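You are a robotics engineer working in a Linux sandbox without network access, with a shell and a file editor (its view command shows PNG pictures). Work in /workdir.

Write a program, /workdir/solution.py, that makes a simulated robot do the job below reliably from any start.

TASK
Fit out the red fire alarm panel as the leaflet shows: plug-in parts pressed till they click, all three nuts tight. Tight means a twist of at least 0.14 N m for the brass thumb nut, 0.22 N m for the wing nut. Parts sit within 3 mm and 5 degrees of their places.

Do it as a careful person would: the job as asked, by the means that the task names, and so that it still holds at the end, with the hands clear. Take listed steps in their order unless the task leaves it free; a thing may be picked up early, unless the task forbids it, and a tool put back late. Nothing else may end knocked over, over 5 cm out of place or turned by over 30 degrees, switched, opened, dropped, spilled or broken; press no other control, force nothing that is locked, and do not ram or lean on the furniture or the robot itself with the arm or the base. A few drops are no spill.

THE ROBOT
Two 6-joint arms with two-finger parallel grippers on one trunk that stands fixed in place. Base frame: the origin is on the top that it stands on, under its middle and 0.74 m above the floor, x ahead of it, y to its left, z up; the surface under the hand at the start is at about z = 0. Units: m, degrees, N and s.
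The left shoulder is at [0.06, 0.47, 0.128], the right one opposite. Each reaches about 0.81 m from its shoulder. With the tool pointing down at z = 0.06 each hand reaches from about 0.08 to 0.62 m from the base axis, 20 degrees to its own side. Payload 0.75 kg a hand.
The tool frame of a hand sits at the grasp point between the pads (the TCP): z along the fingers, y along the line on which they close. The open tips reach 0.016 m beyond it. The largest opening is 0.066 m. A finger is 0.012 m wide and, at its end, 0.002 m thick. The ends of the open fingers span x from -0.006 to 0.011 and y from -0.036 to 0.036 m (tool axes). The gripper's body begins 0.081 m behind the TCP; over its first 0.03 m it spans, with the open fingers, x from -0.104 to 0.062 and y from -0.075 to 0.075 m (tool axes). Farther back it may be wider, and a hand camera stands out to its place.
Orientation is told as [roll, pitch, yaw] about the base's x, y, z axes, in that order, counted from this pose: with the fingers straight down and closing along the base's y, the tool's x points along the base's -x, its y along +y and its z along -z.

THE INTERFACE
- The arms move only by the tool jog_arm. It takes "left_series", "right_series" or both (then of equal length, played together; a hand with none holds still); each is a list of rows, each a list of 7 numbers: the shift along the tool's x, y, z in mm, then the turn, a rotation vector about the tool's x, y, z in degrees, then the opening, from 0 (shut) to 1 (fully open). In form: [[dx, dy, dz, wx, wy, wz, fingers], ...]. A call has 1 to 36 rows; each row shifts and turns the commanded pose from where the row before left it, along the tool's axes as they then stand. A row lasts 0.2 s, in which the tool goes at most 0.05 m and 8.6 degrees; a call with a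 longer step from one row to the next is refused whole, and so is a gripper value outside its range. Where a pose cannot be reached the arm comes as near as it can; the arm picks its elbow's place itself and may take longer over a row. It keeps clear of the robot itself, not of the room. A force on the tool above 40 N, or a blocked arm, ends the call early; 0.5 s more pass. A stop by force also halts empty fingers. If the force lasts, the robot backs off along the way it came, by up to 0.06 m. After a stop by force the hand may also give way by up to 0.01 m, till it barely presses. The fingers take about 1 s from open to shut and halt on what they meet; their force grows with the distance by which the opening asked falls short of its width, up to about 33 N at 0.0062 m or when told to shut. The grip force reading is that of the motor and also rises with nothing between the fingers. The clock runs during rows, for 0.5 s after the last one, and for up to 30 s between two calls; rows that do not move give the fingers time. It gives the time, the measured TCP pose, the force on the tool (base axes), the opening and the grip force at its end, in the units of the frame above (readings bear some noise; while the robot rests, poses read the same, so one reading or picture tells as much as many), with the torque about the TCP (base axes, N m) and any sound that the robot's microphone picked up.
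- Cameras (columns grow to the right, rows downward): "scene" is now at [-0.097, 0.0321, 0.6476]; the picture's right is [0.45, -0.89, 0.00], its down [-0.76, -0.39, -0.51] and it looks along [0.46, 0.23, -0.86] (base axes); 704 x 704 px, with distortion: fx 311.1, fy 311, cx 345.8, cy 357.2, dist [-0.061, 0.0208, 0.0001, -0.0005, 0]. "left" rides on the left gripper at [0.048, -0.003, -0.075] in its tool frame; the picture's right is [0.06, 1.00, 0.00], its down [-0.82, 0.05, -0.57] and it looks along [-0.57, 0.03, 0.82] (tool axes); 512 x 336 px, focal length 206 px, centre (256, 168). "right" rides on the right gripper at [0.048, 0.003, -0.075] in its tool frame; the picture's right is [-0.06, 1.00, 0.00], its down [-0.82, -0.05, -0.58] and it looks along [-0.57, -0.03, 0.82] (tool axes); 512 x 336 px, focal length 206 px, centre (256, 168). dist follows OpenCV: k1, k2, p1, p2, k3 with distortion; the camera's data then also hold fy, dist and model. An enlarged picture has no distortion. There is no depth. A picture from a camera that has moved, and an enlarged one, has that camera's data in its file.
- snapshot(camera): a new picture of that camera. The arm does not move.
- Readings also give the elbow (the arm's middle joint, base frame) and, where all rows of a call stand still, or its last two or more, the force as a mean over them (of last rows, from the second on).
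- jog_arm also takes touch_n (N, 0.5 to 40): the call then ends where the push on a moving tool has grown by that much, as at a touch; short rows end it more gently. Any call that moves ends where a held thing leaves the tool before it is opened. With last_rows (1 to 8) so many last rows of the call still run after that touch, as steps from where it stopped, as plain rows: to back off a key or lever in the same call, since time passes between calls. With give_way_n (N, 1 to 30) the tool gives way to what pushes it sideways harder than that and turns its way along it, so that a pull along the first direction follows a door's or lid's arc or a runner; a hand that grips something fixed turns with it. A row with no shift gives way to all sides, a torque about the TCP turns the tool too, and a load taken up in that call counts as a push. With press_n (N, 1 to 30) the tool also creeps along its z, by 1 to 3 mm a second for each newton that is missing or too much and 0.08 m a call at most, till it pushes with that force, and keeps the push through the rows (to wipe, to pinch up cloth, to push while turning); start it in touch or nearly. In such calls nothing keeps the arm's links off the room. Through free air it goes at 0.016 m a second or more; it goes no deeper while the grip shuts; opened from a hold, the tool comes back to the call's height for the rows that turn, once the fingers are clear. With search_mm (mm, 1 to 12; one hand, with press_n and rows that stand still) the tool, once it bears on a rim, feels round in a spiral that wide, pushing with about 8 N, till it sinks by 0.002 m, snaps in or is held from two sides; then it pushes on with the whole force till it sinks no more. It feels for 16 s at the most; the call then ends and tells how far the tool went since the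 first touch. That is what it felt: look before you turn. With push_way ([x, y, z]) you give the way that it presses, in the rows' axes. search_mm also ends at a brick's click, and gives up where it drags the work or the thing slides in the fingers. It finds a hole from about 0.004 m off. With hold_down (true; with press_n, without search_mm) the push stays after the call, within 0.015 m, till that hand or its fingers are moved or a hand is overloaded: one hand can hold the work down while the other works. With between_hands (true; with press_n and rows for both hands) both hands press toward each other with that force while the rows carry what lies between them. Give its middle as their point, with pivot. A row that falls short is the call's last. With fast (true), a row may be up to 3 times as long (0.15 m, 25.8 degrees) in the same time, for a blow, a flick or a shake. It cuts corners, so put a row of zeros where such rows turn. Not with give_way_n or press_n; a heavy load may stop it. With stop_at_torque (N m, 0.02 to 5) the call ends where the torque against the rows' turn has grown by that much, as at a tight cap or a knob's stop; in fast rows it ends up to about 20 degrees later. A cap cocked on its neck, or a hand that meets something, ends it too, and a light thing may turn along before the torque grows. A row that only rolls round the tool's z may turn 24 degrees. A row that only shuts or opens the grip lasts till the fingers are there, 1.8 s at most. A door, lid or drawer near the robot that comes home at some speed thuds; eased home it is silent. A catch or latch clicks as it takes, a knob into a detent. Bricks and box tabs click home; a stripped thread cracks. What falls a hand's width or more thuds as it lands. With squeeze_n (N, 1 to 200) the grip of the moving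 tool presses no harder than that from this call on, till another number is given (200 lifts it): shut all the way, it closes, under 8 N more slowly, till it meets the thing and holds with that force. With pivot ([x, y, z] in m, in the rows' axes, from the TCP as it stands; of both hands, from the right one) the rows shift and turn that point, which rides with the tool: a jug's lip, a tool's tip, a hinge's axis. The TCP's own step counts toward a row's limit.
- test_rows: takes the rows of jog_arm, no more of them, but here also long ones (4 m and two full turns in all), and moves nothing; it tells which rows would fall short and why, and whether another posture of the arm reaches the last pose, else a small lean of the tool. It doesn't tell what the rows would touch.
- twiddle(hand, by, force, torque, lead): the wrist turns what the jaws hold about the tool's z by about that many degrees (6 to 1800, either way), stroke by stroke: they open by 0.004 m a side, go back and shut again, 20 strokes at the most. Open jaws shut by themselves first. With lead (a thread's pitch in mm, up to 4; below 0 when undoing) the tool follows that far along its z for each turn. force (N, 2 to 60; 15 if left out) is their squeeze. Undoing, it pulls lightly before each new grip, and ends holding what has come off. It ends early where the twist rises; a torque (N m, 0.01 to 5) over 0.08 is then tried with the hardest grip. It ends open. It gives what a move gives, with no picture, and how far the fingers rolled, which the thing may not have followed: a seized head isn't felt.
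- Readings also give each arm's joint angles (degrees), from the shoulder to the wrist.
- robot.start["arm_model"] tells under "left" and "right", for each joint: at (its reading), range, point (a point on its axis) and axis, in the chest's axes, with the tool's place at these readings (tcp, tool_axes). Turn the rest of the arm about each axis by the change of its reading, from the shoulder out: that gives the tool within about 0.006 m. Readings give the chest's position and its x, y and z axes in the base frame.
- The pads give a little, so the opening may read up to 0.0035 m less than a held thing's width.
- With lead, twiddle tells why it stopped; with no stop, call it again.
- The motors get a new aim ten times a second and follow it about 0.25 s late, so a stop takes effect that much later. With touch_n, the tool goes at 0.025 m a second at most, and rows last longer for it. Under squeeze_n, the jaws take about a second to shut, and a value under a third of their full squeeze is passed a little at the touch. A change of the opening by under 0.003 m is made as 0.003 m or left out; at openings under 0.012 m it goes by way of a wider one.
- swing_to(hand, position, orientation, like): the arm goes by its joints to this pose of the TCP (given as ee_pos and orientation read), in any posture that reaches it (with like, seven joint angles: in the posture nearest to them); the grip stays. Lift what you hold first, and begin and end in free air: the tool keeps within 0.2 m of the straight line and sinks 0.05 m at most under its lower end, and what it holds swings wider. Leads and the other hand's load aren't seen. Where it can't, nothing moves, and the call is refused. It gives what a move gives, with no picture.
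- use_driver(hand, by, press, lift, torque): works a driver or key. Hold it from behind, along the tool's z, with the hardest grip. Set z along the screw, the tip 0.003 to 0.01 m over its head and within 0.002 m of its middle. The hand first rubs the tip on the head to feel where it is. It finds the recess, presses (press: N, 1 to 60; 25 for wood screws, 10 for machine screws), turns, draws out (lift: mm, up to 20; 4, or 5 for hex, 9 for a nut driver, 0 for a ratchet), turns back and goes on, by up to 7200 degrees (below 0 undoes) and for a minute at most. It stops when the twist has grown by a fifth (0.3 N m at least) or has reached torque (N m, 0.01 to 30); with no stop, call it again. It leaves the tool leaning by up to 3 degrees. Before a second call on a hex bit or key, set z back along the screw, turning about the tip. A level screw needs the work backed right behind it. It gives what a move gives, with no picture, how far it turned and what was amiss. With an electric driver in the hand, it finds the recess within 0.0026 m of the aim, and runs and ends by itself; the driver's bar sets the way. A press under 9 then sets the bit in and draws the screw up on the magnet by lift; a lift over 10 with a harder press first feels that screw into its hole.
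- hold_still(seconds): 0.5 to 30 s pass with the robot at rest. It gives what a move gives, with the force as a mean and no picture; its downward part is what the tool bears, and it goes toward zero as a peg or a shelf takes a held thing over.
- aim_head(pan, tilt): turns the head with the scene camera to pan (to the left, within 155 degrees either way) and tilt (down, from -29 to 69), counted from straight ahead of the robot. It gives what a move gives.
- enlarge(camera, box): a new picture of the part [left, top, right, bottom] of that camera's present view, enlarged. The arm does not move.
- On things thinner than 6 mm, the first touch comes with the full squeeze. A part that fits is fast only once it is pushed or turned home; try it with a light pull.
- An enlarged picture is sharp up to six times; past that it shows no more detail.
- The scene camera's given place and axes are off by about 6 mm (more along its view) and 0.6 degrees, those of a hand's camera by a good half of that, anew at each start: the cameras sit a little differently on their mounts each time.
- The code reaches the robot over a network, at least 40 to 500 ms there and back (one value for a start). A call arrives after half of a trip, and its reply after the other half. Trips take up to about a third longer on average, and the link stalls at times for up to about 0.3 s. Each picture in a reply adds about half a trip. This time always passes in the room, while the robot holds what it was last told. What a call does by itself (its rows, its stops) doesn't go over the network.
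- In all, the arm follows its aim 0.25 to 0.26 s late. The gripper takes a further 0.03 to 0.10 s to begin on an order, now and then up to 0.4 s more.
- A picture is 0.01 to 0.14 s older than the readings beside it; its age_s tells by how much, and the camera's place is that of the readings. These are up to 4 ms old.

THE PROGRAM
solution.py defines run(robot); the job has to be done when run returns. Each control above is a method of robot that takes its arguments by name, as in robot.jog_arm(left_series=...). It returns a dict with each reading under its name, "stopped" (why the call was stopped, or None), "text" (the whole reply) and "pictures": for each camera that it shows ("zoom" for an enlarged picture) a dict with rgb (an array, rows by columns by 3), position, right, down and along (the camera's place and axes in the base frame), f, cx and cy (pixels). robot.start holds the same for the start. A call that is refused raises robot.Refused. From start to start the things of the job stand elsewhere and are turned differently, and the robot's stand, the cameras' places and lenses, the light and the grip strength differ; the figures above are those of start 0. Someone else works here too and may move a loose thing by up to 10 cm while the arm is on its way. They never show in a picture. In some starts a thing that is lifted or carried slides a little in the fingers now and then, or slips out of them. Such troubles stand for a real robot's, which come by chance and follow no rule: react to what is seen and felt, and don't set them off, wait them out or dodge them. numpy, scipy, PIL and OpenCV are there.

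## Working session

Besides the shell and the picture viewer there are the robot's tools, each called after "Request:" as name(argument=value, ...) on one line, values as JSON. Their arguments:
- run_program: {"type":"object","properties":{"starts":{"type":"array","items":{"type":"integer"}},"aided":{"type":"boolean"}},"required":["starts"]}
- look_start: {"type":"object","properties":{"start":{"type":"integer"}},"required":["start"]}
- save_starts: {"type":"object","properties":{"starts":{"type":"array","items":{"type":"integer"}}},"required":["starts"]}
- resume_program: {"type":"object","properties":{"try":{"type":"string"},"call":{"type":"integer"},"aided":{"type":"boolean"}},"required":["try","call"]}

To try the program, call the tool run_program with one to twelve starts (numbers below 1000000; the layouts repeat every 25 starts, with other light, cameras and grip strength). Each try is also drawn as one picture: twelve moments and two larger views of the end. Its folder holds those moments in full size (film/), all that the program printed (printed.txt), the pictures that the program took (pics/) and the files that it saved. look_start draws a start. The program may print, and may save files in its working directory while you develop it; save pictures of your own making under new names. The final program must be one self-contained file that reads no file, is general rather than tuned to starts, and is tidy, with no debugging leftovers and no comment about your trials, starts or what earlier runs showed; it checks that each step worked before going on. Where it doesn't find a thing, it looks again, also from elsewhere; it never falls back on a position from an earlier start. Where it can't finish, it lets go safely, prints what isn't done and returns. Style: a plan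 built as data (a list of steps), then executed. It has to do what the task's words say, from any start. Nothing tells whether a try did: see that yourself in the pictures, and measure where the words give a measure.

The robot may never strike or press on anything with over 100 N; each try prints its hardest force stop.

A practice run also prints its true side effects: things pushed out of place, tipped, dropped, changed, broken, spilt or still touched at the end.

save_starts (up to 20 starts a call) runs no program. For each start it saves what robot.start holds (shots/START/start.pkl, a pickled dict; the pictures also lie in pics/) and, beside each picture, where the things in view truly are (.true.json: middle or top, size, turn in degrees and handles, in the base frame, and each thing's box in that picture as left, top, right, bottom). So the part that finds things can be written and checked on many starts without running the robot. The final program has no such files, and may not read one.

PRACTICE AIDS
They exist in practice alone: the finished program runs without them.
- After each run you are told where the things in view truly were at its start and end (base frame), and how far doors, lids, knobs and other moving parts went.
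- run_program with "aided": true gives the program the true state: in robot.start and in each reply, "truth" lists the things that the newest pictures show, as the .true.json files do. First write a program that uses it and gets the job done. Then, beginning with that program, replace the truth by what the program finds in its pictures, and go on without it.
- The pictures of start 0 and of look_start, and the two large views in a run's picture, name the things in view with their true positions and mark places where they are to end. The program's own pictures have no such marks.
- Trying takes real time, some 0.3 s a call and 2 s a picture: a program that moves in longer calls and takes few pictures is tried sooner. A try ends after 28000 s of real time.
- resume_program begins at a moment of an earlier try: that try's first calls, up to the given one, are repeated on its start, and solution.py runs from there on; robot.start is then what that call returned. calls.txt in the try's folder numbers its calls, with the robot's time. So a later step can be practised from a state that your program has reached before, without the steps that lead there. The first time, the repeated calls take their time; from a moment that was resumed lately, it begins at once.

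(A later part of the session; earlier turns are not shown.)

```bash
cd /workdir; ls; wc -l src/*.py; cat dev/x18.py; cat dev/e14.py; cat dev/trace.py
```

```text
dev
pics
runs
shots
solution.py
src
start0
tmp
   109 src/a_geometry.py
   100 src/b_solids.py
   227 src/c_models.py
   298 src/d_vision.py
    46 src/e_kinematics.py
   282 src/f_arm.py
   141 src/g_calibration.py
    64 src/h_clearance.py
   246 src/i_survey.py
   372 src/j_planning.py
   625 src/k_job.py
    37 src/l_plan.py
  2547 total

MOST_MISHAPS=6
STEPS={k:[16,17,18,19] for k in range(12)}
STEPS.update({1:[0,1,2,7,8],4:[0,2,4,6,14],7:[0,7,8,14,15]})
import os
def run(robot):
    J=Job(robot);k=int(os.getcwd().split('start')[-1].split('_')[0]);t0=time.time()
    try:
        if 'tweak' in globals(): tweak(J,k)
        J.persist(J.prepare)
        for i in STEPS.get(k,range(20)):
            step=PLAN[i];tr('STEP',i,step.kind.name,f"{J.arms[0].robot.start['clock'] and ''}{max(a.reply['clock'] for a in J.arms):.0f}s");save()
            if not J.persist(functools.partial(J.advance,step)):
                print('FAILED',i);tr('FAILED',i);J.persist(J.withdraw)
                for t in J.of_kind(step.kind):
                    if t.fitted: t.secured=True
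                if i==0: break
        J.persist(J.withdraw)
    except Exception: tr(traceback.format_exc());print(traceback.format_exc()[-300:])
    finish()
STEPS={}

import pickle,time,traceback,resource
np.set_printoptions(precision=1,suppress=True,linewidth=220)
U=np.r_[[1000]*3,[1/DEG]*3];LOG=[];TR=open('trace.txt','w');CALLS=[0];JOB=[None]
def tr(*a): print(*a,file=TR,flush=True)
def save(): pickle.dump(LOG,open('log.pkl','wb'));pickle.dump(JL,open('joints.pkl','wb'))
def state(): return [(t.kind.name,t.T,t.holder.side if t.holder else None,t.grasp,t.fitted) for t in JOB[0].things] if JOB[0] else []
def wrap(owner,name,after=None,before=None):
    f=getattr(owner,name)
    def g(*a,**k):
        b=before(*a,**k) if before else None
        r=f(*a,**k)
        if after: after(r,b,*a,**k)
        return r
    setattr(owner,name,g)
def keep(view,b,arm,*a,**k):
    side=getattr(arm,'side','scene');view.no=len(LOG)
    LOG.append(dict(rgb=cv2.imencode('.jpg',view.rgb,[1,95])[1],f=view.f,cx=view.centre[0]+.5,cy=view.centre[1]+.5,T=view.T,reading=view.reading,side=side,
        tool=arm.tool if side!='scene' else None,opening=getattr(arm,'opening',None),before=state()))
wrap(Arm,'look',keep);wrap(Head,'look',keep)
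def note(tag):
    LOG[-1]['tag']=tag;LOG[-1]['after']=state();return f'#{len(LOG)-1}'
def t_follow(r,b,A,path,push=None,**k):
    e=difference(A.tool,tool_pose(A.shoulder,path[-1]))*U
    tr(f"   {A.reply['clock']:.0f}s {A.side[0]} n={len(path)} d={difference(A.tool,b)[:3]*1000} err={e} F={A.force}",f'push={-push[-1][2]:.0f}' if push is not None else '',A.reply['stopped'] or '',[v for k,v in A.reply.items() if 'sound' in k or 'hear' in k] or '') if not k.get('quiet') and not (push is not None and len(path)==2 and abs(path[1][5]-path[0][5])>DEG) else 0
wrap(Arm,'follow',t_follow,lambda A,*a,**k:A.tool)
wrap(Arm,'grip',lambda r,b,A,j,**k:tr(f'   grip {j*1000:.0f} -> {A.opening*1000:.1f} {A.reply[A.side+"_gripper_force"]} moved {difference(A.tool,b)*U}',A.reply['stopped'] or ''),lambda A,*a,**k:A.tool)
FITS=[];_refine=refine
def refine(*a,**k): FITS.append(_refine(*a,**k));return FITS[-1]
def mid(t,T): return T@pose(t.kind.middle)
wrap(Job,'sight',lambda r,b,J,A,t,*a,**k:tr('  sight',note('sight '+t.kind.name),[round(f.score,2) for f in FITS],difference(mid(t,t.T),mid(t,b))*U,'at',t.middle*1000,'low',round(apply(t.T,t.kind.corners)[:,2].min()*1000,1)),lambda J,A,t,*a,**k:(FITS.clear(),t.T)[1])
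wrap(Job,'sight_held',lambda r,b,J,A,t,v:tr('  held',note('held '+t.kind.name),[round(f.score,2) for f in FITS],difference(t.grasp,b)*U,f'o={A.opening*1000:.1f}'),lambda J,A,t,v:(FITS.clear(),t.grasp)[1])
wrap(Job,'sight_panel',lambda r,b,J,v,s:(tr('  panel',note('panel'),[(round(f.score,2),f.count) for f in FITS],difference(J.seat(s),b)*U),FITS.clear()),lambda J,v,s:(FITS.clear(),J.seat(s))[1])
wrap(Job,'examine',lambda r,b,J,A,t,n:note('examined'))
wrap(Job,'tell_way_up',lambda r,b,J,t,*a:t.kind.marked and tr('   marks',None if b is None else (b*100).round(),(t.votes*100).round(),'' if r is FLIPS[0] else 'FLIP'),lambda J,t,*a:t.votes)
def t_route(r,b,J,step): tr(f' route {r.thing.kind.name} {r.arm.side[0]} {"station" if r.station is not None else "seat"} {"askew"*int(r.askew)} cost {r.cost:.1f} w={r.width} cpu {time.process_time():.0f}')
wrap(Job,'route',t_route)
for n in('pick','set_down','insert','examine','park','survey','tighten','recover','push_home','seek','note_fall','find_panel'):
    if hasattr(Job,n): wrap(Job,n,None,lambda J,*a,n=n,**k:tr(' *',n) if n!='park' else None)
wrap(Job,'survey',lambda r,b,J,*a,**k:tr(' survey',note('survey'),'missing',[t.kind.name for t in J.things if t.T is None][:6]))
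wrap(Job,'__init__',lambda r,b,J,robot:JOB.__setitem__(0,J))
wrap(Calibration,'sight_case',lambda r,b,C,e,*a:tr('  cal',getattr(e,'side','head'),round(r.score,2),r.count))
wrap(Calibration,'sight_fingers',lambda r,b,C,A,*a:tr('  fingers',round(r.score,2),A.errors/np.r_[[MM]*3,[DEG]*8,[MM]*3,[DEG]*3]))
JL=[]
def t_send(r,b,A,rows,**k):
    if not r: tr('   !!',A.reply['stopped'],[(x,v) for x,v in A.reply.items() if 'reach' in x],A.tool[:3,3]*1000,A.joints/DEG)
wrap(Arm,'send',t_send)
wrap(Arm,'follow',lambda r,b,A,path,push=None,**k:JL.append((A.side,A.reply['clock'],b[0],b[1],A.reading,joint_angles(A.given_shoulder,A.aim),path[-1]-A.zeros,A.bias.copy(),A.aim_known and r,push is not None,k,A.reply[A.side+'_joint angles'],getattr(JOB[0].held_by(A),'kind',CASE).name,A.force)),lambda A,*a,**k:(A.reading,joint_angles(A.given_shoulder,A.aim)))
wrap(Arm,'roll',lambda r,b,A,a,*x,**k:tr(f'   roll {a/DEG:.1f} q6={A.joints[5]/DEG:.1f} tw={A.twist:.2f} lag={(joint_angles(A.given_shoulder,A.aim)[5]-A.reading[5])/DEG:.1f} o={A.opening*1000:.1f} d={difference(A.tool,b)[:3]*1000}',[(k,v) for k,v in A.reply.items() if 'hear' in k] or ''),lambda A,*a,**k:A.tool)
wrap(Job,'sight_seated',lambda r,b,J,A,t,s:tr('  seated',note('seated'),[round(f.score,2) for f in FITS],(t.T-J.seat(s))[:3,3]*1000,round(difference(t.T,b)[5]/DEG,1),'lean',[round(lean(f.T)/DEG,1) for f in FITS]),lambda J,A,t,s:(FITS.clear(),t.T)[1])
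wrap(Arm,'feel_round',lambda r,b,A:tr('   felt',difference(A.tool,b)*U,FELT[0],A.clicked),lambda A:A.tool)
FELT=[0];HEARD=set()
def t_listen(r,b,A,reply):
    h=[(k,v) for k,v in reply.items() if 'hear' in k]
    if h: tr('   HEARD',h,reply.get('clock'))
wrap(Arm,'listen',t_listen)
wrap(Arm,'send',lambda r,b,A,rows,**k:'search_mm' in k and FELT.__setitem__(0,(A.reply['stopped'],A.force,[(x,v) for x,v in A.reply.items() if not x.startswith(('left','right','chest','head','text','pict','stopped'))])))
wrap(Arm,'swing',lambda r,b,A,q:tr(f"   {A.reply['clock']:.0f}s swing moved {difference(A.tool,b[0])[:3]*1000} bias was {b[1]/DEG}",'' if A.aim_known else 'AIM UNKNOWN'),lambda A,q:(A.tool,A.bias))
def t_trouble(self,*a): Exception.__init__(self,*a);tr('TROUBLE',*a,f'#{len(LOG)-1}',[round(f.score,2) for f in FITS[-4:]])
Trouble.__init__=t_trouble
wrap(Job,'enter',lambda r,b,J,t,s,u:tr('  entered h',round(J.height(t,s)*1000,1),'tilt',round(float(tilts(t.holder.tool))/DEG)))
wrap(Job,'let_go',None,lambda J,A,t,T:tr('  let go',difference(A.tool@t.grasp,T)*U))
def finish(): save();print(f'cpu {time.process_time():.0f} s, {resource.getrusage(0).ru_maxrss//1024} MB')
```

```bash
cd /workdir; cat src/k_job.py
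```

```text
# ---------------------------------------------------------------------------
# The job: skills for one part at a time, and what to do when one of them fails.
# ---------------------------------------------------------------------------

SCENERY = (CASE, NEIGHBOUR, LEAFLET, BOARD, MAT, REST)
SEARCH_ORDER = (*SCENERY, STRAP, BATTERY, BATTERY, SUPPLY, DISPLAY, BLUE_PLUG, CARD, CARD, ORANGE_PLUG, YELLOW_PLUG, FUSE, FUSE,
                THUMB_NUT, THUMB_NUT, WHITE_PLUG, BUZZER, RELAY, RELAY, WING_NUT)
LOOKOUTS = tuple(np.array([x, y, 0]) for x in (0.38, 0.25, 0.51, 0.12, 0.62) for y in (0, -0.38, 0.38))
MOST_MOVES, MOST_MISHAPS, MOST_STROKES = 60, 15, 30
TIGHT_MARGINS = ((2, 0.17), (7, 0.1))    # so many readings in a row are to be so much over the twist that is asked
FLIPS = (np.eye(4), turn(z=math.pi), turn(y=math.pi), turn(x=math.pi))


class Job:
    def __init__(self, robot):
        self.robot, self.head = robot, Head(robot)
        self.arms = [Arm(robot, side) for side in ("left", "right")]
        self.things = [Thing(kind) for kind in SEARCH_ORDER]
        self.case, self.shunned, self.stale = self.of_kind(CASE)[0], [], False
        self.case.fitted = True

    def of_kind(self, kind):
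        return [thing for thing in self.things if thing.kind is kind]

    def others(self, thing):
        return [other for other in self.things if other is not thing]

    def held_by(self, arm):
        return next((thing for thing in self.things if thing.holder is arm), None)

    def around(self, thing, point=None):
        return bodies_near(self.others(thing), thing.middle if point is None else point)

    def nearest_arm(self, point):
        return min(self.arms, key=lambda arm: norm(arm.shoulder[:3, 3] - point))

    def seat(self, step):
        return self.of_kind(step.base)[0].T @ shift(*np.multiply(step.place, MM))

    def sits(self, T, step):
        """Whether a part in this pose is in its seat, though it may not be home yet."""
        off = inverse(self.seat(step)) @ T
        square = step.twist or (off @ step.kind.likenesses)[:, 0, 0].max() > math.cos(6 * DEG)
        return square and norm(off[:2, 3]) < 3 * MM and off[2, 3] < step.entered * MM and lean(T) < (6 if step.twist or step.clicks else 3.5) * DEG

    def move_panel(self, step):
        for thing in self.things:
            thing.T = step @ thing.T if thing.fitted else thing.T

    # Moving ------------------------------------------------------------------

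    def travel(self, arm, goal, jaws=None):
        """Takes a hand to a pose; out of a tight place and into one it goes slowly and straight."""
        load, fixed = self.held_by(arm), obstacles(self.things)
        if np.isnan(joint_angles(arm.shoulder, goal)).any():
            raise Trouble(f"out of the {arm.side} arm's reach")
        own = carried_blocks(arm, jaws or arm.opening, load)
        if rise := headroom(arm, arm.tool, own, fixed):
            arm.slide(shift(z=rise) @ arm.tool, stride=0.015)
        arm.jaws, above = jaws or arm.jaws, shift(z=(rise := headroom(arm, goal, own, fixed))) @ goal
        arm.go(travel_path(arm, q := joint_angles(arm.shoulder, above), own, fixed))
        arm.swing(q)
        if rise:
            arm.settle(above, 1.2 * MM)
            arm.slide(goal, stride=0.015)

    def park(self, arm):
        goal = pose((0.24, math.copysign(0.5, arm.shoulder[1, 3]), 0.3), TOOL_DOWN)
        if not arm.is_at(goal, 0.02):
            self.travel(arm, goal)

    def use(self, arm):
        """Clears the other arm away."""
        self.park(self.arms[1 - self.arms.index(arm)])
        return arm

    # Looking -----------------------------------------------------------------

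    def survey(self, kinds=SEARCH_ORDER):
        """Checks from the head where the loose things are, and looks for those that are not there."""
        for arm in self.arms:
            self.park(arm)
        survey, self.stale = Survey(self.head.survey(), self.things), False
        if not self.case.examined:
            self.find_panel(survey)
        loose = [t for t in self.things if t.kind in kinds and not t.holder and not t.fitted]
        for thing in placed(loose):
            survey.confirm(thing)
        for anywhere in (False, True):
            for thing in loose:
                if thing.T is None:
                    survey.find(thing, survey.GOOD if anywhere or thing.kind in SCENERY else survey.SURE, anywhere)
        return survey

    def find_panel(self, survey):
        """Finds the case; if it has been shifted, so has all that is in it."""
        found = Thing(CASE)
        Survey(survey.views, []).find(found, survey.GOOD)
        if self.case.T is None:
            self.case.T = found.T
        elif found.T is not None and found.T[:3, 0] @ self.case.T[:3, 0] > 0.7:
            self.move_panel(upright(found.T, self.case.T[2, 3]) @ inverse(upright(self.case.T)))
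        self.case.examined = self.case.T is not None

    def seek(self, thing):
        """Looks for a thing with a hand's camera where it was last seen, then from the head, then all over the bench."""
        if thing.last_seen is not None:
            self.look_round(thing, thing.last_seen[:3, 3] * (1, 1, 0))
        if thing.T is None:
            self.survey()
        for spot in LOOKOUTS:
            if thing.T is None:
                self.look_round(thing, spot)
        if thing.T is None:
            raise Trouble(f"no {thing.kind.name} is in sight")

    def look_round(self, thing, spot):
        arm = self.nearest_arm(spot)
        if (goal := overlook(arm, spot, self.things)) is not None:
            self.travel(self.use(arm), goal, FULL_OPENING)
            survey = Survey([arm.look(spot + y * goal[:3, 1], 0.09) for y in (0, -0.14, 0.14)], self.things)
            survey.find(thing, survey.FAIR, True)

    def find_case(self):
        """Starts the calibration with the case as the head sees it."""
        views = self.survey(SCENERY[:3]).views
        if self.case.T is None:
            raise Trouble("the panel case is not in sight")
        calibration = Calibration([*self.arms, self.head], upright(self.case.T, 0))
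        for view in sorted(views, key=lambda v: norm(v.pixels(self.case.middle) - v.centre)):
            if view.inside(view.pixels(apply(calibration.case, CASE.shape.points))).mean() > 0.3:
                calibration.sight_case(self.head, view, CASE.shape)
        return calibration

    def prepare(self):
        """Finds the case, calibrates the cameras and the arms on it, and then finds everything else."""
        calibration = self.find_case()
        for arm in self.arms:
            self.calibrate(self.use(arm), calibration)
        self.case.T = calibration.case
        for thing in self.others(self.case):
            thing.T = None
        self.survey()
        return True

    def calibrate(self, arm, calibration):
        rng, tools = np.random.default_rng(0), []
        for yaw, pitch, roll, x, y, away in rng.uniform((-180, -35, -40, -50, -30, 220), (180, 45, 40, 50, 30, 400), (3000, 6)):
            R = turn(z=yaw * DEG) @ turn(y=pitch * DEG) @ turn(x=roll * DEG) @ pose(axes=TOOL_DOWN)
            target = apply(calibration.case, np.array([x, y, 20]) * MM)
            tools.append(pose(target) @ R @ pose(-arm.mount[:3, 3] - away * MM * np.array([-0.28, 0, 0.96])))
        tools = np.array(tools)
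        tools = tools[posture_cost(joint_angles(arm.shoulder, tools)) < 1]
        hands = blocks(tools, hand_boxes(0, 66))
        low, high = (hands[..., :3] - extents(hands)).min(1), (hands[..., :3] + extents(hands)).max(1)
        tools = tools[(low[:, 2] > 0.125) & (low[:, 0] > 0.08) & (high[:, 0] < 0.5)][:150]
        unseen = blocks(np.eye(4), spans([span(400, 0, 700, 2000, 0, 90)]))
        arm.jaws = FULL_OPENING
        for q in calibration.best_postures(arm, list(joint_angles(arm.shoulder, tools)), 7):
            arm.go(travel_path(arm, q, carried_blocks(arm, arm.jaws, None), np.vstack([obstacles(self.things), unseen])))
            calibration.sight_case(arm, arm.look(), CASE.shape)
        views, openings = [], []
        for jaws in (0.05, 0.03, 0.012):
            arm.grip(jaws)
            views.append(arm.look(apply(arm.tool, (0, 0, 5 * MM)), 0.026))
            openings.append(arm.opening)
        calibration.sight_fingers(arm, views, openings)
        arm.jaws = FULL_OPENING

    def sight(self, arm, thing, earlier=(), reach=8 * MM):
        """Fits a lying thing in a new picture from a hand and in earlier ones; gives the new picture."""
        kind, others, ground = thing.kind, self.around(thing), ground_at(self.others(thing), thing.middle)
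        view = arm.look(thing.middle, norm(kind.size) / 2 + reach + 8 * MM)
        views, spreads = [*earlier, view], (7, 3.5, 1.8, 1.0)
        tips = 3 * DEG if kind is BOARD or kind.size.max() < 0.07 else DEG
        stiffness = doubt((5 * MM, 5 * MM, 2 * MM), (tips, tips, 10 * DEG))

        def settle(shape, T):
            return refine(views, shape, T, stiffness, others, spreads)

        def best(shape, poses, keep):
            starts = [T for _, T in search(view, shape, poses, reach, others, 0.6 * MM, keep)]
            return max((settle(shape, T) for T in starts), key=lambda f: f.score, default=Fit(thing.T))

        def put_down(T):
            middle = apply(T, kind.middle)
            height = apply(kind.resting(T, 0, 0, ground), kind.middle)[2]
            return kind.resting(T, *view.on_level(view.pixels(middle), height)[:2], ground)

        if apply(thing.T, kind.corners)[:, 2].min() < -MM:
            thing.T = put_down(thing.T)
        fit = settle(thing.shape, thing.T)
        if fit.score < 0.6 or not earlier:
            turns = (0,) if kind.turns > 2 and lean(thing.T) < 0.5 else (0, -6, 6)
            poses = [nudged(thing.T, np.r_[0, 0, 0, 0, 0, a * DEG], thing.middle) for a in turns]
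            fit = max(fit, best(thing.shape, poses, 2), key=lambda f: f.score - 0.03 * (f is not fit))
        if fit.score < (0.4 if thing.examined else 0.55) and kind not in SUPPORTS:
            poses = [kind.resting(turn(z=a * DEG) @ rest, *thing.middle[:2], ground) for rest in kind.rests
                     for a in range(0, 180 if kind.marked else 360, 12)]
            anew = best(kind.shape, poses, 6)
            if anew.score < 0.55:
                anew = fit_leaning(view, kind.shape, anew, functools.partial(settle, kind.shape), others, 0.6 * MM)
            if anew.score > fit.score + 0.08:
                fit, thing.votes, thing.examined = anew, None, False
        flat = put_down(levelled(fit.T))
        if norm(difference(flat, fit.T) * (0, 0, 25, 1, 1, 0)) < 9 * DEG:
            flat = refine(views, thing.shape, flat, doubt((5 * MM, 5 * MM, 0.2 * MM), (0.2 * DEG, 0.2 * DEG, 10 * DEG)), others, spreads)
            fit = max(fit, flat, key=lambda f: f.score + 0.05 * (f is flat))
        if fit.score < 0.38:
            thing.doubt()
            self.stale |= thing.T is None
            raise Trouble(f"the {kind.name} is not where it was")
        thing.T = fit.T
        return view

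    def tell_way_up(self, thing, view, T):
        """Adds what a view shows of a block's marks to what earlier ones did; gives the turn that its pose then needs."""
        if not thing.kind.marked or (thing.kind is BATTERY and abs(T[2, 1]) < 0.7):
            return FLIPS[0]
        middle, others = pose(thing.kind.middle), self.around(thing, apply(T, thing.kind.middle))
        flips = [middle @ flip @ inverse(middle) for flip in FLIPS]
        votes = np.array([mark_evidence(view, thing.kind.close, T @ flip, others) for flip in flips])
        best = votes.argmax() if thing.votes is None else ((votes := votes + thing.votes) + (0.03, 0, 0, 0)).argmax()
        thing.votes = votes[np.arange(4) ^ best]
        return flips[best] if best else FLIPS[0]

    def examine(self, arm, thing, near):
        """Looks at a thing aslant, for its exact place, its way up and the places of its neighbours."""
        self.travel(arm, viewpoint(arm, thing, self.others(thing), near), FULL_OPENING)
        wide, surroundings = arm.look(), thing.blocks[None] + np.r_[0, 0, 0, [0.04] * 3, [0] * 9]
        for other in placed(self.others(thing)):
            if not other.fitted and clearance(surroundings, other.blocks)[0] < 0:
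                stiffness = doubt((4 * MM, 4 * MM, 0.5 * MM), (0.5 * DEG, 0.5 * DEG, 2 * DEG))
                for _, T in search(wide, other.shape, [other.T], 9 * MM, self.around(other), keep=1):
                    fit = refine([wide], other.shape, T, stiffness, self.around(other), guess=other.T)
                    other.T = fit.T if fit.score > 0.45 and fit.count > 25 else other.T
        view = self.sight(arm, thing, reach=0.014)
        thing.T, thing.examined = thing.T @ self.tell_way_up(thing, view, thing.T), True

    def sight_held(self, arm, thing, view):
        """Fits the held thing, which may have slid along the pads."""
        tool, slid = arm.tool, difference(thing.grasp, thing.gripped) * (1, 0, 1, 0, 1, 0)
        guess, others = tool @ nudged(thing.gripped, slid), self.around(thing, tool[:3, 3])
        stiffness = doubt((2 * MM, 0.6 * MM, 2 * MM), (2 * DEG, 4 * DEG, 1.5 * DEG), tool)
        fit = refine([view], thing.shape, tool @ thing.grasp, stiffness, others, (5, 2.5, 1.3, 0.9), guess)
        if fit.score < 0.55:
            pads = tool @ pose((PAD_MIDDLE, 0, TIP - 2 * MM))
            poses = [pads @ turn(y=a * DEG) @ shift(z=z * MM) @ inverse(pads) @ guess for a in (0, -8, 8, -18, 18, -30, 30) for z in (0, -4, 4)]
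            for _, T in search(view, thing.shape, poses, 5 * MM, others, 0.5 * MM, 5, level=False):
                along_pads = tool @ nudged(thing.gripped, difference(inverse(tool) @ T, thing.gripped) * (1, 0, 1, 0, 1, 0))
                other = refine([view], thing.shape, T, stiffness, others, (4, 2, 1.3, 0.9), along_pads)
                other.score -= 0.1
                fit = max(fit, other, key=lambda f: f.score)
        if fit.score > 0.3:
            thing.grasp = inverse(tool) @ fit.T

    def look_at_held(self, arm, thing, beyond=0.0):
        if not arm.holds(thing.width):
            raise Trouble(f"the {thing.kind.name} is not in the fingers")
        middle = apply(shift(z=-beyond / 2) @ arm.tool @ thing.grasp, thing.kind.middle)
        view = arm.look(middle, norm(thing.kind.size) / 2 + beyond / 2 + 0.01)
        if not thing.askew:
            self.sight_held(arm, thing, view)
        return view

    def sight_panel(self, views, step):
        """Fits the case or the board in close views, and then the sharp edges inside the case if they matter."""
        stiffness, spreads = doubt((1.5 * MM, 1.5 * MM, 0.5 * MM), (0.15 * DEG, 0.15 * DEG, 0.5 * DEG)), (5, 2.5, 1.3, 0.9)

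        def fit_of(base, shape, reach=0):
            others = [t.body for t in self.others(base) if t.fitted and t is not self.case]
            starts = [T for _, T in search(views[-1], shape, [base.T], reach, others, keep=2)] if reach else [base.T]
< truncated lines 275-314 >
...ing.T = upright(fit.T)

    # Handling ----------------------------------------------------------------

    def pick(self, thing, route):
        """Takes a thing up, unless it turns out to lie otherwise than planned."""
        arm, planned = route.arm, thing.T

        def goal(rise=0.0):
            return raised(thing.T @ inverse(route.grasp), rise)

        def has_changed():
            change = difference(thing.T @ pose(thing.kind.middle), planned @ pose(thing.kind.middle))
            turned = change[3:] * (1, 1, thing.kind.turns < 3 or lean(planned) > 0.5)
            return not thing.examined or norm(change[:3]) > 6 * MM or norm(turned) > 7 * DEG

        self.travel(arm, goal(HOVER), opening_for(route.width) * MM)
        views = [self.sight(arm, thing)]
        if has_changed():
            return
        tips = apply(goal(), [(x * MM, y * arm.jaws / 2, TIP) for x in (-1, 10) for y in (-1, 1)])[:, 2].min()
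        bottom, top = np.percentile(apply(thing.T, thing.kind.corners)[:, 2] - tips, (0, 100))
        above = min(top + 3 * MM, HOVER - 5 * MM)
        arm.slide(goal(above + 3 * MM))
        self.sight(arm, thing, views)
        if has_changed():
            return
        self.shunned.append((arm, goal()))
        self.reach_round(arm, thing, goal(), above)
        if bottom > -1.6 * MM and thing.kind in (CARD, WING_NUT):
            arm.touch_down(2 * MM)
            arm.relax()
        self.close_on(arm, thing, route.width, 30 if route.askew else 5)
        miss = difference(inverse(arm.tool) @ thing.T, route.grasp) * (1, route.askew, 1, 0, 1, 0)
        thing.holder, thing.gripped, thing.grasp, thing.failures = arm, route.grasp, nudged(route.grasp, miss), 0
        thing.askew, thing.width = route.askew, round(arm.opening / MM) + 2 if route.askew else route.width
        arm.slide(shift(z=HOVER) @ arm.tool, stride=0.015, learn=False)
        self.look_at_held(arm, thing)
        self.shunned.pop()

    def reach_round(self, arm, thing, goal, above):
        """Lowers the open fingers round a thing."""
        arm.clicked = False
        arm.lower(goal, above, 1.1 * MM, stride=7 * MM)
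        miss = difference(goal, arm.tool)[:3]
        if miss[2] < -2.5 * MM or (np.abs(miss @ goal[:3, :3]) > np.array([4, 3.5, 5]) * MM).any():
            raise Trouble(f"the fingers did not get round the {thing.kind.name}")

    def close_on(self, arm, thing, width, leeway=5):
        jaws = arm.jaws
        arm.grip(0)
        if not arm.holds(width, leeway):
            arm.grip(jaws)
            thing.examined = False
            raise Trouble(f"the fingers missed the {thing.kind.name}")

    def let_go(self, arm, thing, T):
        arm.relax()
        arm.grip(opening_for(thing.width) * MM)
        thing.T, thing.holder = T, None
        arm.slide(raised(arm.tool, HOVER), stride=0.015, learn=False)

    def set_down(self, thing, station):
        arm = thing.holder
        self.travel(arm, shift(z=0.03) @ station @ inverse(thing.grasp))
        self.look_at_held(arm, thing)
        goal = station @ inverse(thing.grasp)
        arm.slide(shift(z=8 * MM) @ goal)
        arm.lower(shift(z=-1.8 * MM) @ goal, 5 * MM, 2 * MM, stride=3.5 * MM)
        if thing.askew or thing.failures or thing.kind is WING_NUT:
            thing.examined, thing.votes = False, None
        if station[2, 2] > 0.5:
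            station = thing.kind.resting(levelled(station), *station[:2, 3], ground_at(self.things, station[:3, 3]))
        self.let_go(arm, thing, shift(*(arm.tool @ thing.grasp)[:2, 3] - station[:2, 3]) @ station)

    def height(self, thing, step):
        """How far the held part still is over its seat."""
        return (thing.holder.tool @ thing.grasp)[2, 3] - self.seat(step)[2, 3]

    def enter(self, thing, step, turned):
        """Guides a held part into the mouth of its seat, and lowers it till it meets something."""
        arm, mouth = thing.holder, step.depth * MM

        def goal(height):
            return shift(z=height) @ self.seat(step) @ turned @ inverse(thing.grasp)

        def bottom():
            return (arm.tool @ thing.grasp)[:3, 3]

        def look(beyond):
            view = self.look_at_held(arm, thing, beyond)
            if beyond > 0.02 and (flip := self.tell_way_up(thing, view, arm.tool @ thing.grasp)) is not FLIPS[0]:
                thing.grasp, thing.gripped, thing.T = thing.grasp @ flip, thing.gripped @ flip, thing.T @ flip
                raise Trouble(f"the {thing.kind.name} is held the wrong way round")
            view.screens.append((thing.shape, arm.tool @ thing.grasp))
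            return view

        def is_in():
            return arm.clicked or self.height(thing, step) < step.entered * MM

        self.travel(arm, goal(mouth + 0.022))
        views = [look(0.03)]
        self.sight_panel(views, step)
        arm.slide(goal(mouth + 7 * MM))
        for _ in range(3):
            views[1:] = [look(0.015)]
            self.sight_panel(views, step)
            if arm.is_at(goal(self.height(thing, step)), 1.8 * MM, bottom()):
                break
            arm.settle(goal(mouth + 7 * MM), MM, bottom(), tries=2)
        arm.lower(goal(mouth - 2 * MM), 3.5 * MM, 0.45 * MM, bottom)
        arm.touch_down(self.height(thing, step) + 0.5 * MM)
        if not is_in():
            arm.feel_round()
            arm.touch_down(self.height(thing, step) + 0.5 * MM)
        if not arm.clicked:
            self.look_at_held(arm, thing)
        if not is_in():
            raise Trouble(f"the {thing.kind.name} did not enter its seat")

    def insert(self, thing, step, turned):
        arm = thing.holder
        arm.clicked, thing.failures = False, thing.failures + 1
        try:
            self.enter(thing, step, turned)
            if step.clicks:
                arm.press_home()
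        except Trouble:
            if not (step.clicks and arm.clicked):
                raise
        height = self.height(thing, step) if step.twist else 2 * MM * (step.clicks and not arm.clicked)
        thing.fitted, thing.failures = True, 0
        self.let_go(arm, thing, shift(z=height) @ self.seat(step) @ turned)
        if not step.twist and not step.clicks:
            self.sight_seated(arm, thing, step)
        thing.secured = arm.clicked if step.clicks else not step.twist

    def secure(self, thing, step):
        """Tightens a nut, presses a plug-in part home, or looks whether another part sits well."""
        if step.twist:
            self.tighten(thing, step)
        elif step.clicks:
            self.push_home(thing, step)
        else:
            arm = self.use(self.nearest_arm(thing.middle))
            self.travel(arm, viewpoint(arm, thing, self.others(thing), arm.joints), FULL_OPENING)
            self.sight_seated(arm, thing, step)
        thing.secured = True

    def push_home(self, thing, step):
        """Presses with the fingertips on a part that stands in its socket; one that will not click is taken out again."""
        thing.failures += 1
        if thing.failures > 2:
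            thing.fitted, thing.examined = False, False
            raise Trouble(f"the {thing.kind.name} is stuck in its socket")
        arm, tool = fingertip_on(self.arms, self.others(thing), thing)
        self.travel(self.use(arm), shift(z=0.02) @ thing.T @ tool, 0.04)
        self.sight_seated(arm, thing, step)
        arm.grip(0)
        arm.clicked = False
        arm.slide(shift(z=8 * MM) @ thing.T @ tool)
        arm.lower(thing.T @ tool, 4 * MM, 0.7 * MM, lambda: apply(arm.tool, (PAD_MIDDLE, 0, TIP)))
        with contextlib.suppress(Trouble):
            arm.touch_down(6 * MM)
            arm.press_home()
        arm.relax()
        arm.slide(shift(z=HOVER) @ arm.tool, stride=0.015, learn=False)
        if not arm.clicked:
            raise Trouble(f"the {thing.kind.name} did not click")
        thing.T = pose(self.seat(step)[:3, 3], thing.T)

    def tighten(self, nut, step):
        """Runs a nut down its stud by rolls of the wrist, till the twist is well over what is asked."""
        wrench = Wrench(self.arms, self.others(nut), nut)
        arm, jaws, was_tight = self.use(wrench.arm), opening_for(wrench.sweep) * MM, False
        self.travel(arm, shift(z=0.025) @ wrench.start(), jaws)
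        for _ in range(MOST_STROKES):
            self.sight_seated(arm, nut, step)
            goal = wrench.start()
            arm.roll(joint_angles(arm.shoulder, goal)[5] - arm.joints[5])
            if arm.tool[2, 3] - goal[2, 3] < 0.01:
                arm.settle(goal, 0.9 * MM, tries=3)
            self.reach_round(arm, nut, goal, 0.012)
            self.close_on(arm, nut, wrench.width)
            first, near_seat = arm.joints[5], was_tight or nut.T[2, 3] - self.seat(step)[2, 3] < 1.8 * MM
            arm.press(8 if near_seat else 3)
            was_tight = self.wind(arm, wrench, 5 * DEG if near_seat else 15 * DEG, step.twist)
            turned = arm.joints[5] - first
            nut.T, nut.wound = nut.T @ turn(z=-turned) @ shift(z=-0.9 * MM * turned / 2 / math.pi), True
            arm.relax()
            arm.grip(jaws)
            if was_tight and near_seat:
                return arm.slide(shift(z=HOVER) @ arm.tool, stride=0.015, learn=False)
        raise Trouble(f"the {nut.kind.name} does not get tight")

    def wind(self, arm, wrench, stride, twist):
        """Rolls on to the end of a stroke; tells whether the nut got tight on the way."""
        while wrench.last - arm.joints[5] > 4 * DEG:
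            if not arm.roll(min(wrench.last - arm.joints[5], MOST_ROWS * stride), stride, stop_at_torque=0.12):
                twists = []
                while len(twists) < 6 or (len(twists) < 30 and np.mean(twists[-3:]) > 0.15 and arm.joints[5] < wrench.last + 4 * DEG):
                    if not arm.holds(wrench.width):
                        raise Trouble(f"the fingers slipped off the {wrench.nut.kind.name}")
                    arm.roll(1.5 * DEG)
                    twists.append(arm.twist)
                    if any(sum(twists[-count:]) / count > twist + margin for count, margin in TIGHT_MARGINS):
                        return True
        return False

    def recover(self):
        """Lifts the hands clear after a mishap, and takes note of what they no longer hold."""
        for arm in self.arms:
            thing = self.held_by(arm)
            with contextlib.suppress(Trouble):
                if thing:
                    arm.grip(0)
                    if not arm.holds(thing.width):
                        self.note_fall(arm, thing)
                elif arm.jaws == 0:
                    arm.grip(min(arm.opening + SPARE_OPENING * MM, FULL_OPENING))
                if arm.tool[2, 3] < 0.15:
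                    arm.relax()
                    arm.follow(arm.line(shift(z=0.03) @ arm.tool, stride=0.01), learn=False)

    def note_fall(self, arm, thing):
        """A thing that has left the fingers counts as last seen beneath them."""
        T = arm.tool @ thing.grasp
        middle = apply(T, thing.kind.middle)
        thing.last_seen = thing.kind.resting(levelled(T), *middle[:2], ground_at(self.others(thing), middle))
        thing.holder, thing.T, thing.misses = None, None, []
        arm.grip(opening_for(thing.width) * MM)

    # One step of the plan ----------------------------------------------------

    def route(self, step):
        """The best route for a part that will do for a step, or else for one that is in its way."""
        def plan(thing, seat=None, things=self.things, askew=False):
            return Route(self.arms, things, thing, seat, step.tilt_cost, self.shunned, askew)

        seat = self.seat(step)
        if held := next((t for t in self.things if t.holder), None):
            route = plan(held, seat) if held.kind is step.kind and held.failures < 3 else None
            return route if route and route.works else plan(held)
        parts = [t for t in self.of_kind(step.kind) if not t.fitted]
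        for part in parts:
            if part.T is None:
                self.seek(part)
        route = min((plan(t, seat) for t in parts), key=lambda r: (r.cost - 3 * r.thing.examined, r.thing.examined))
        if route.works or not route.thing.examined:
            return route
        for thing in parts:
            if (route := plan(thing, seat, askew=True)).works:
                return route
            for other in sorted(placed(self.others(thing)), key=lambda t: norm(t.middle - thing.middle))[:5]:
                if other.kind.grips and not other.fitted and plan(thing, seat, self.others(other), True).works:
                    if (route := plan(other, askew=True)).works:
                        return route
        for thing in parts:
            thing.examined, self.stale = False, True
            thing.doubt()
        raise Trouble(f"no way to handle the {step.kind.name}")

    def advance(self, step):
        """Does the next piece of a step; tells whether the step is then done."""
        for thing in self.of_kind(step.kind):
            if thing.fitted and not thing.secured:
                self.secure(thing, step)
                return True
        if self.stale:
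            self.survey()
        route = self.route(step)
        thing = route.thing
        if not thing.examined:
            arm = route.arm if route.works else self.nearest_arm(thing.middle)
            self.examine(self.use(arm), thing, joint_angles(arm.shoulder, thing.T @ inverse(route.grasp)) if route.works else arm.joints)
            thing.fitted = thing.kind is step.kind and thing.failures < 3 and self.sits(thing.T, step)
        elif not route.works:
            raise Trouble(f"no place for the {thing.kind.name}")
        elif not thing.holder:
            self.use(route.arm)
            self.pick(thing, route)
        elif route.station is not None:
            self.set_down(thing, route.next_pose())
        else:
            self.insert(thing, step, inverse(self.seat(step)) @ route.next_pose())
        return thing.secured

    def persist(self, work):
        """Calls on a piece of work till it tells that it is done, recovering from what goes wrong; tells whether it got done."""
        mishaps = 0
        for _ in range(MOST_MOVES):
            try:
                if work():
                    return True
            except (Trouble, self.robot.Refused) as trouble:
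                print(f"Mishap: {trouble}.")
                self.recover()
                if (mishaps := mishaps + 1) == MOST_MISHAPS:
                    break
        return False

    def withdraw(self):
        """Sets down what the hands still hold, and takes them clear of the work."""
        for thing in self.things:
            if thing.holder:
                route = Route(self.arms, self.things, thing)
                self.set_down(thing, route.next_pose() if route.works else thing.T)
        for arm in self.arms:
            self.park(arm)
        return True
```

```bash
cd /workdir; cat src/l_plan.py
```

```text
# ---------------------------------------------------------------------------
# The plan, as the leaflet shows it. Places are millimetres in the frame of the case or the board.
# ---------------------------------------------------------------------------

class Step(collections.namedtuple("Step", "kind base place depth clicks twist tilt_cost", defaults=(False, 0, 5))):
    """depth: how far the part sinks into its seat. twist: what makes a nut tight. tilt_cost: how much a slanted grasp harms."""

    @property
    def entered(self):
        """The greatest height over its seat at which a part is surely in."""
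        return self.depth - 1.4 if self.clicks or self.twist else 2.6


PLAN = [
    Step(BOARD, CASE, (-20, 43, 16), 11, tilt_cost=2),
    *(Step(THUMB_NUT, BOARD, (x + 20, y - 43, 2), 9, twist=0.14, tilt_cost=1) for x, y in STUDS),
    *(Step(plug, BOARD, (x, 36, 2), 8, clicks=True)
      for plug, x in ((ORANGE_PLUG, -57), (BLUE_PLUG, -19), (YELLOW_PLUG, 19), (WHITE_PLUG, 57))),
    *(Step(CARD, BOARD, (x, -8, 2), 10, clicks=True) for x in (-76, -42)),
    *(Step(RELAY, BOARD, (x, 2, 2), 6, clicks=True) for x in (42, 74)),
    Step(BUZZER, BOARD, (60, -32, 2), 5.2, clicks=True),
    *(Step(FUSE, BOARD, (x, -36, 2), 7, clicks=True) for x in (-12, 24)),
    Step(DISPLAY, CASE, (113, -60, 36), 6, clicks=True),
    Step(SUPPLY, CASE, (118, 52, 6), 10),
    *(Step(BATTERY, CASE, (x, -62, 6), 10, tilt_cost=1) for x in (-87, 23)),
    Step(STRAP, CASE, (*TALL_STUD, 59), 16, tilt_cost=1),
    Step(WING_NUT, CASE, (*TALL_STUD, 71), 13, twist=0.22, tilt_cost=0),
]


def run(robot):
    job, left = Job(robot), list(PLAN)
    if job.persist(job.prepare):
        while left and job.persist(functools.partial(job.advance, left[0])):
            left.pop(0)
    job.persist(job.withdraw)
    print("Not done: " + ", ".join(step.kind.name for step in left) + "." if left else "The panel is fitted out.")
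```

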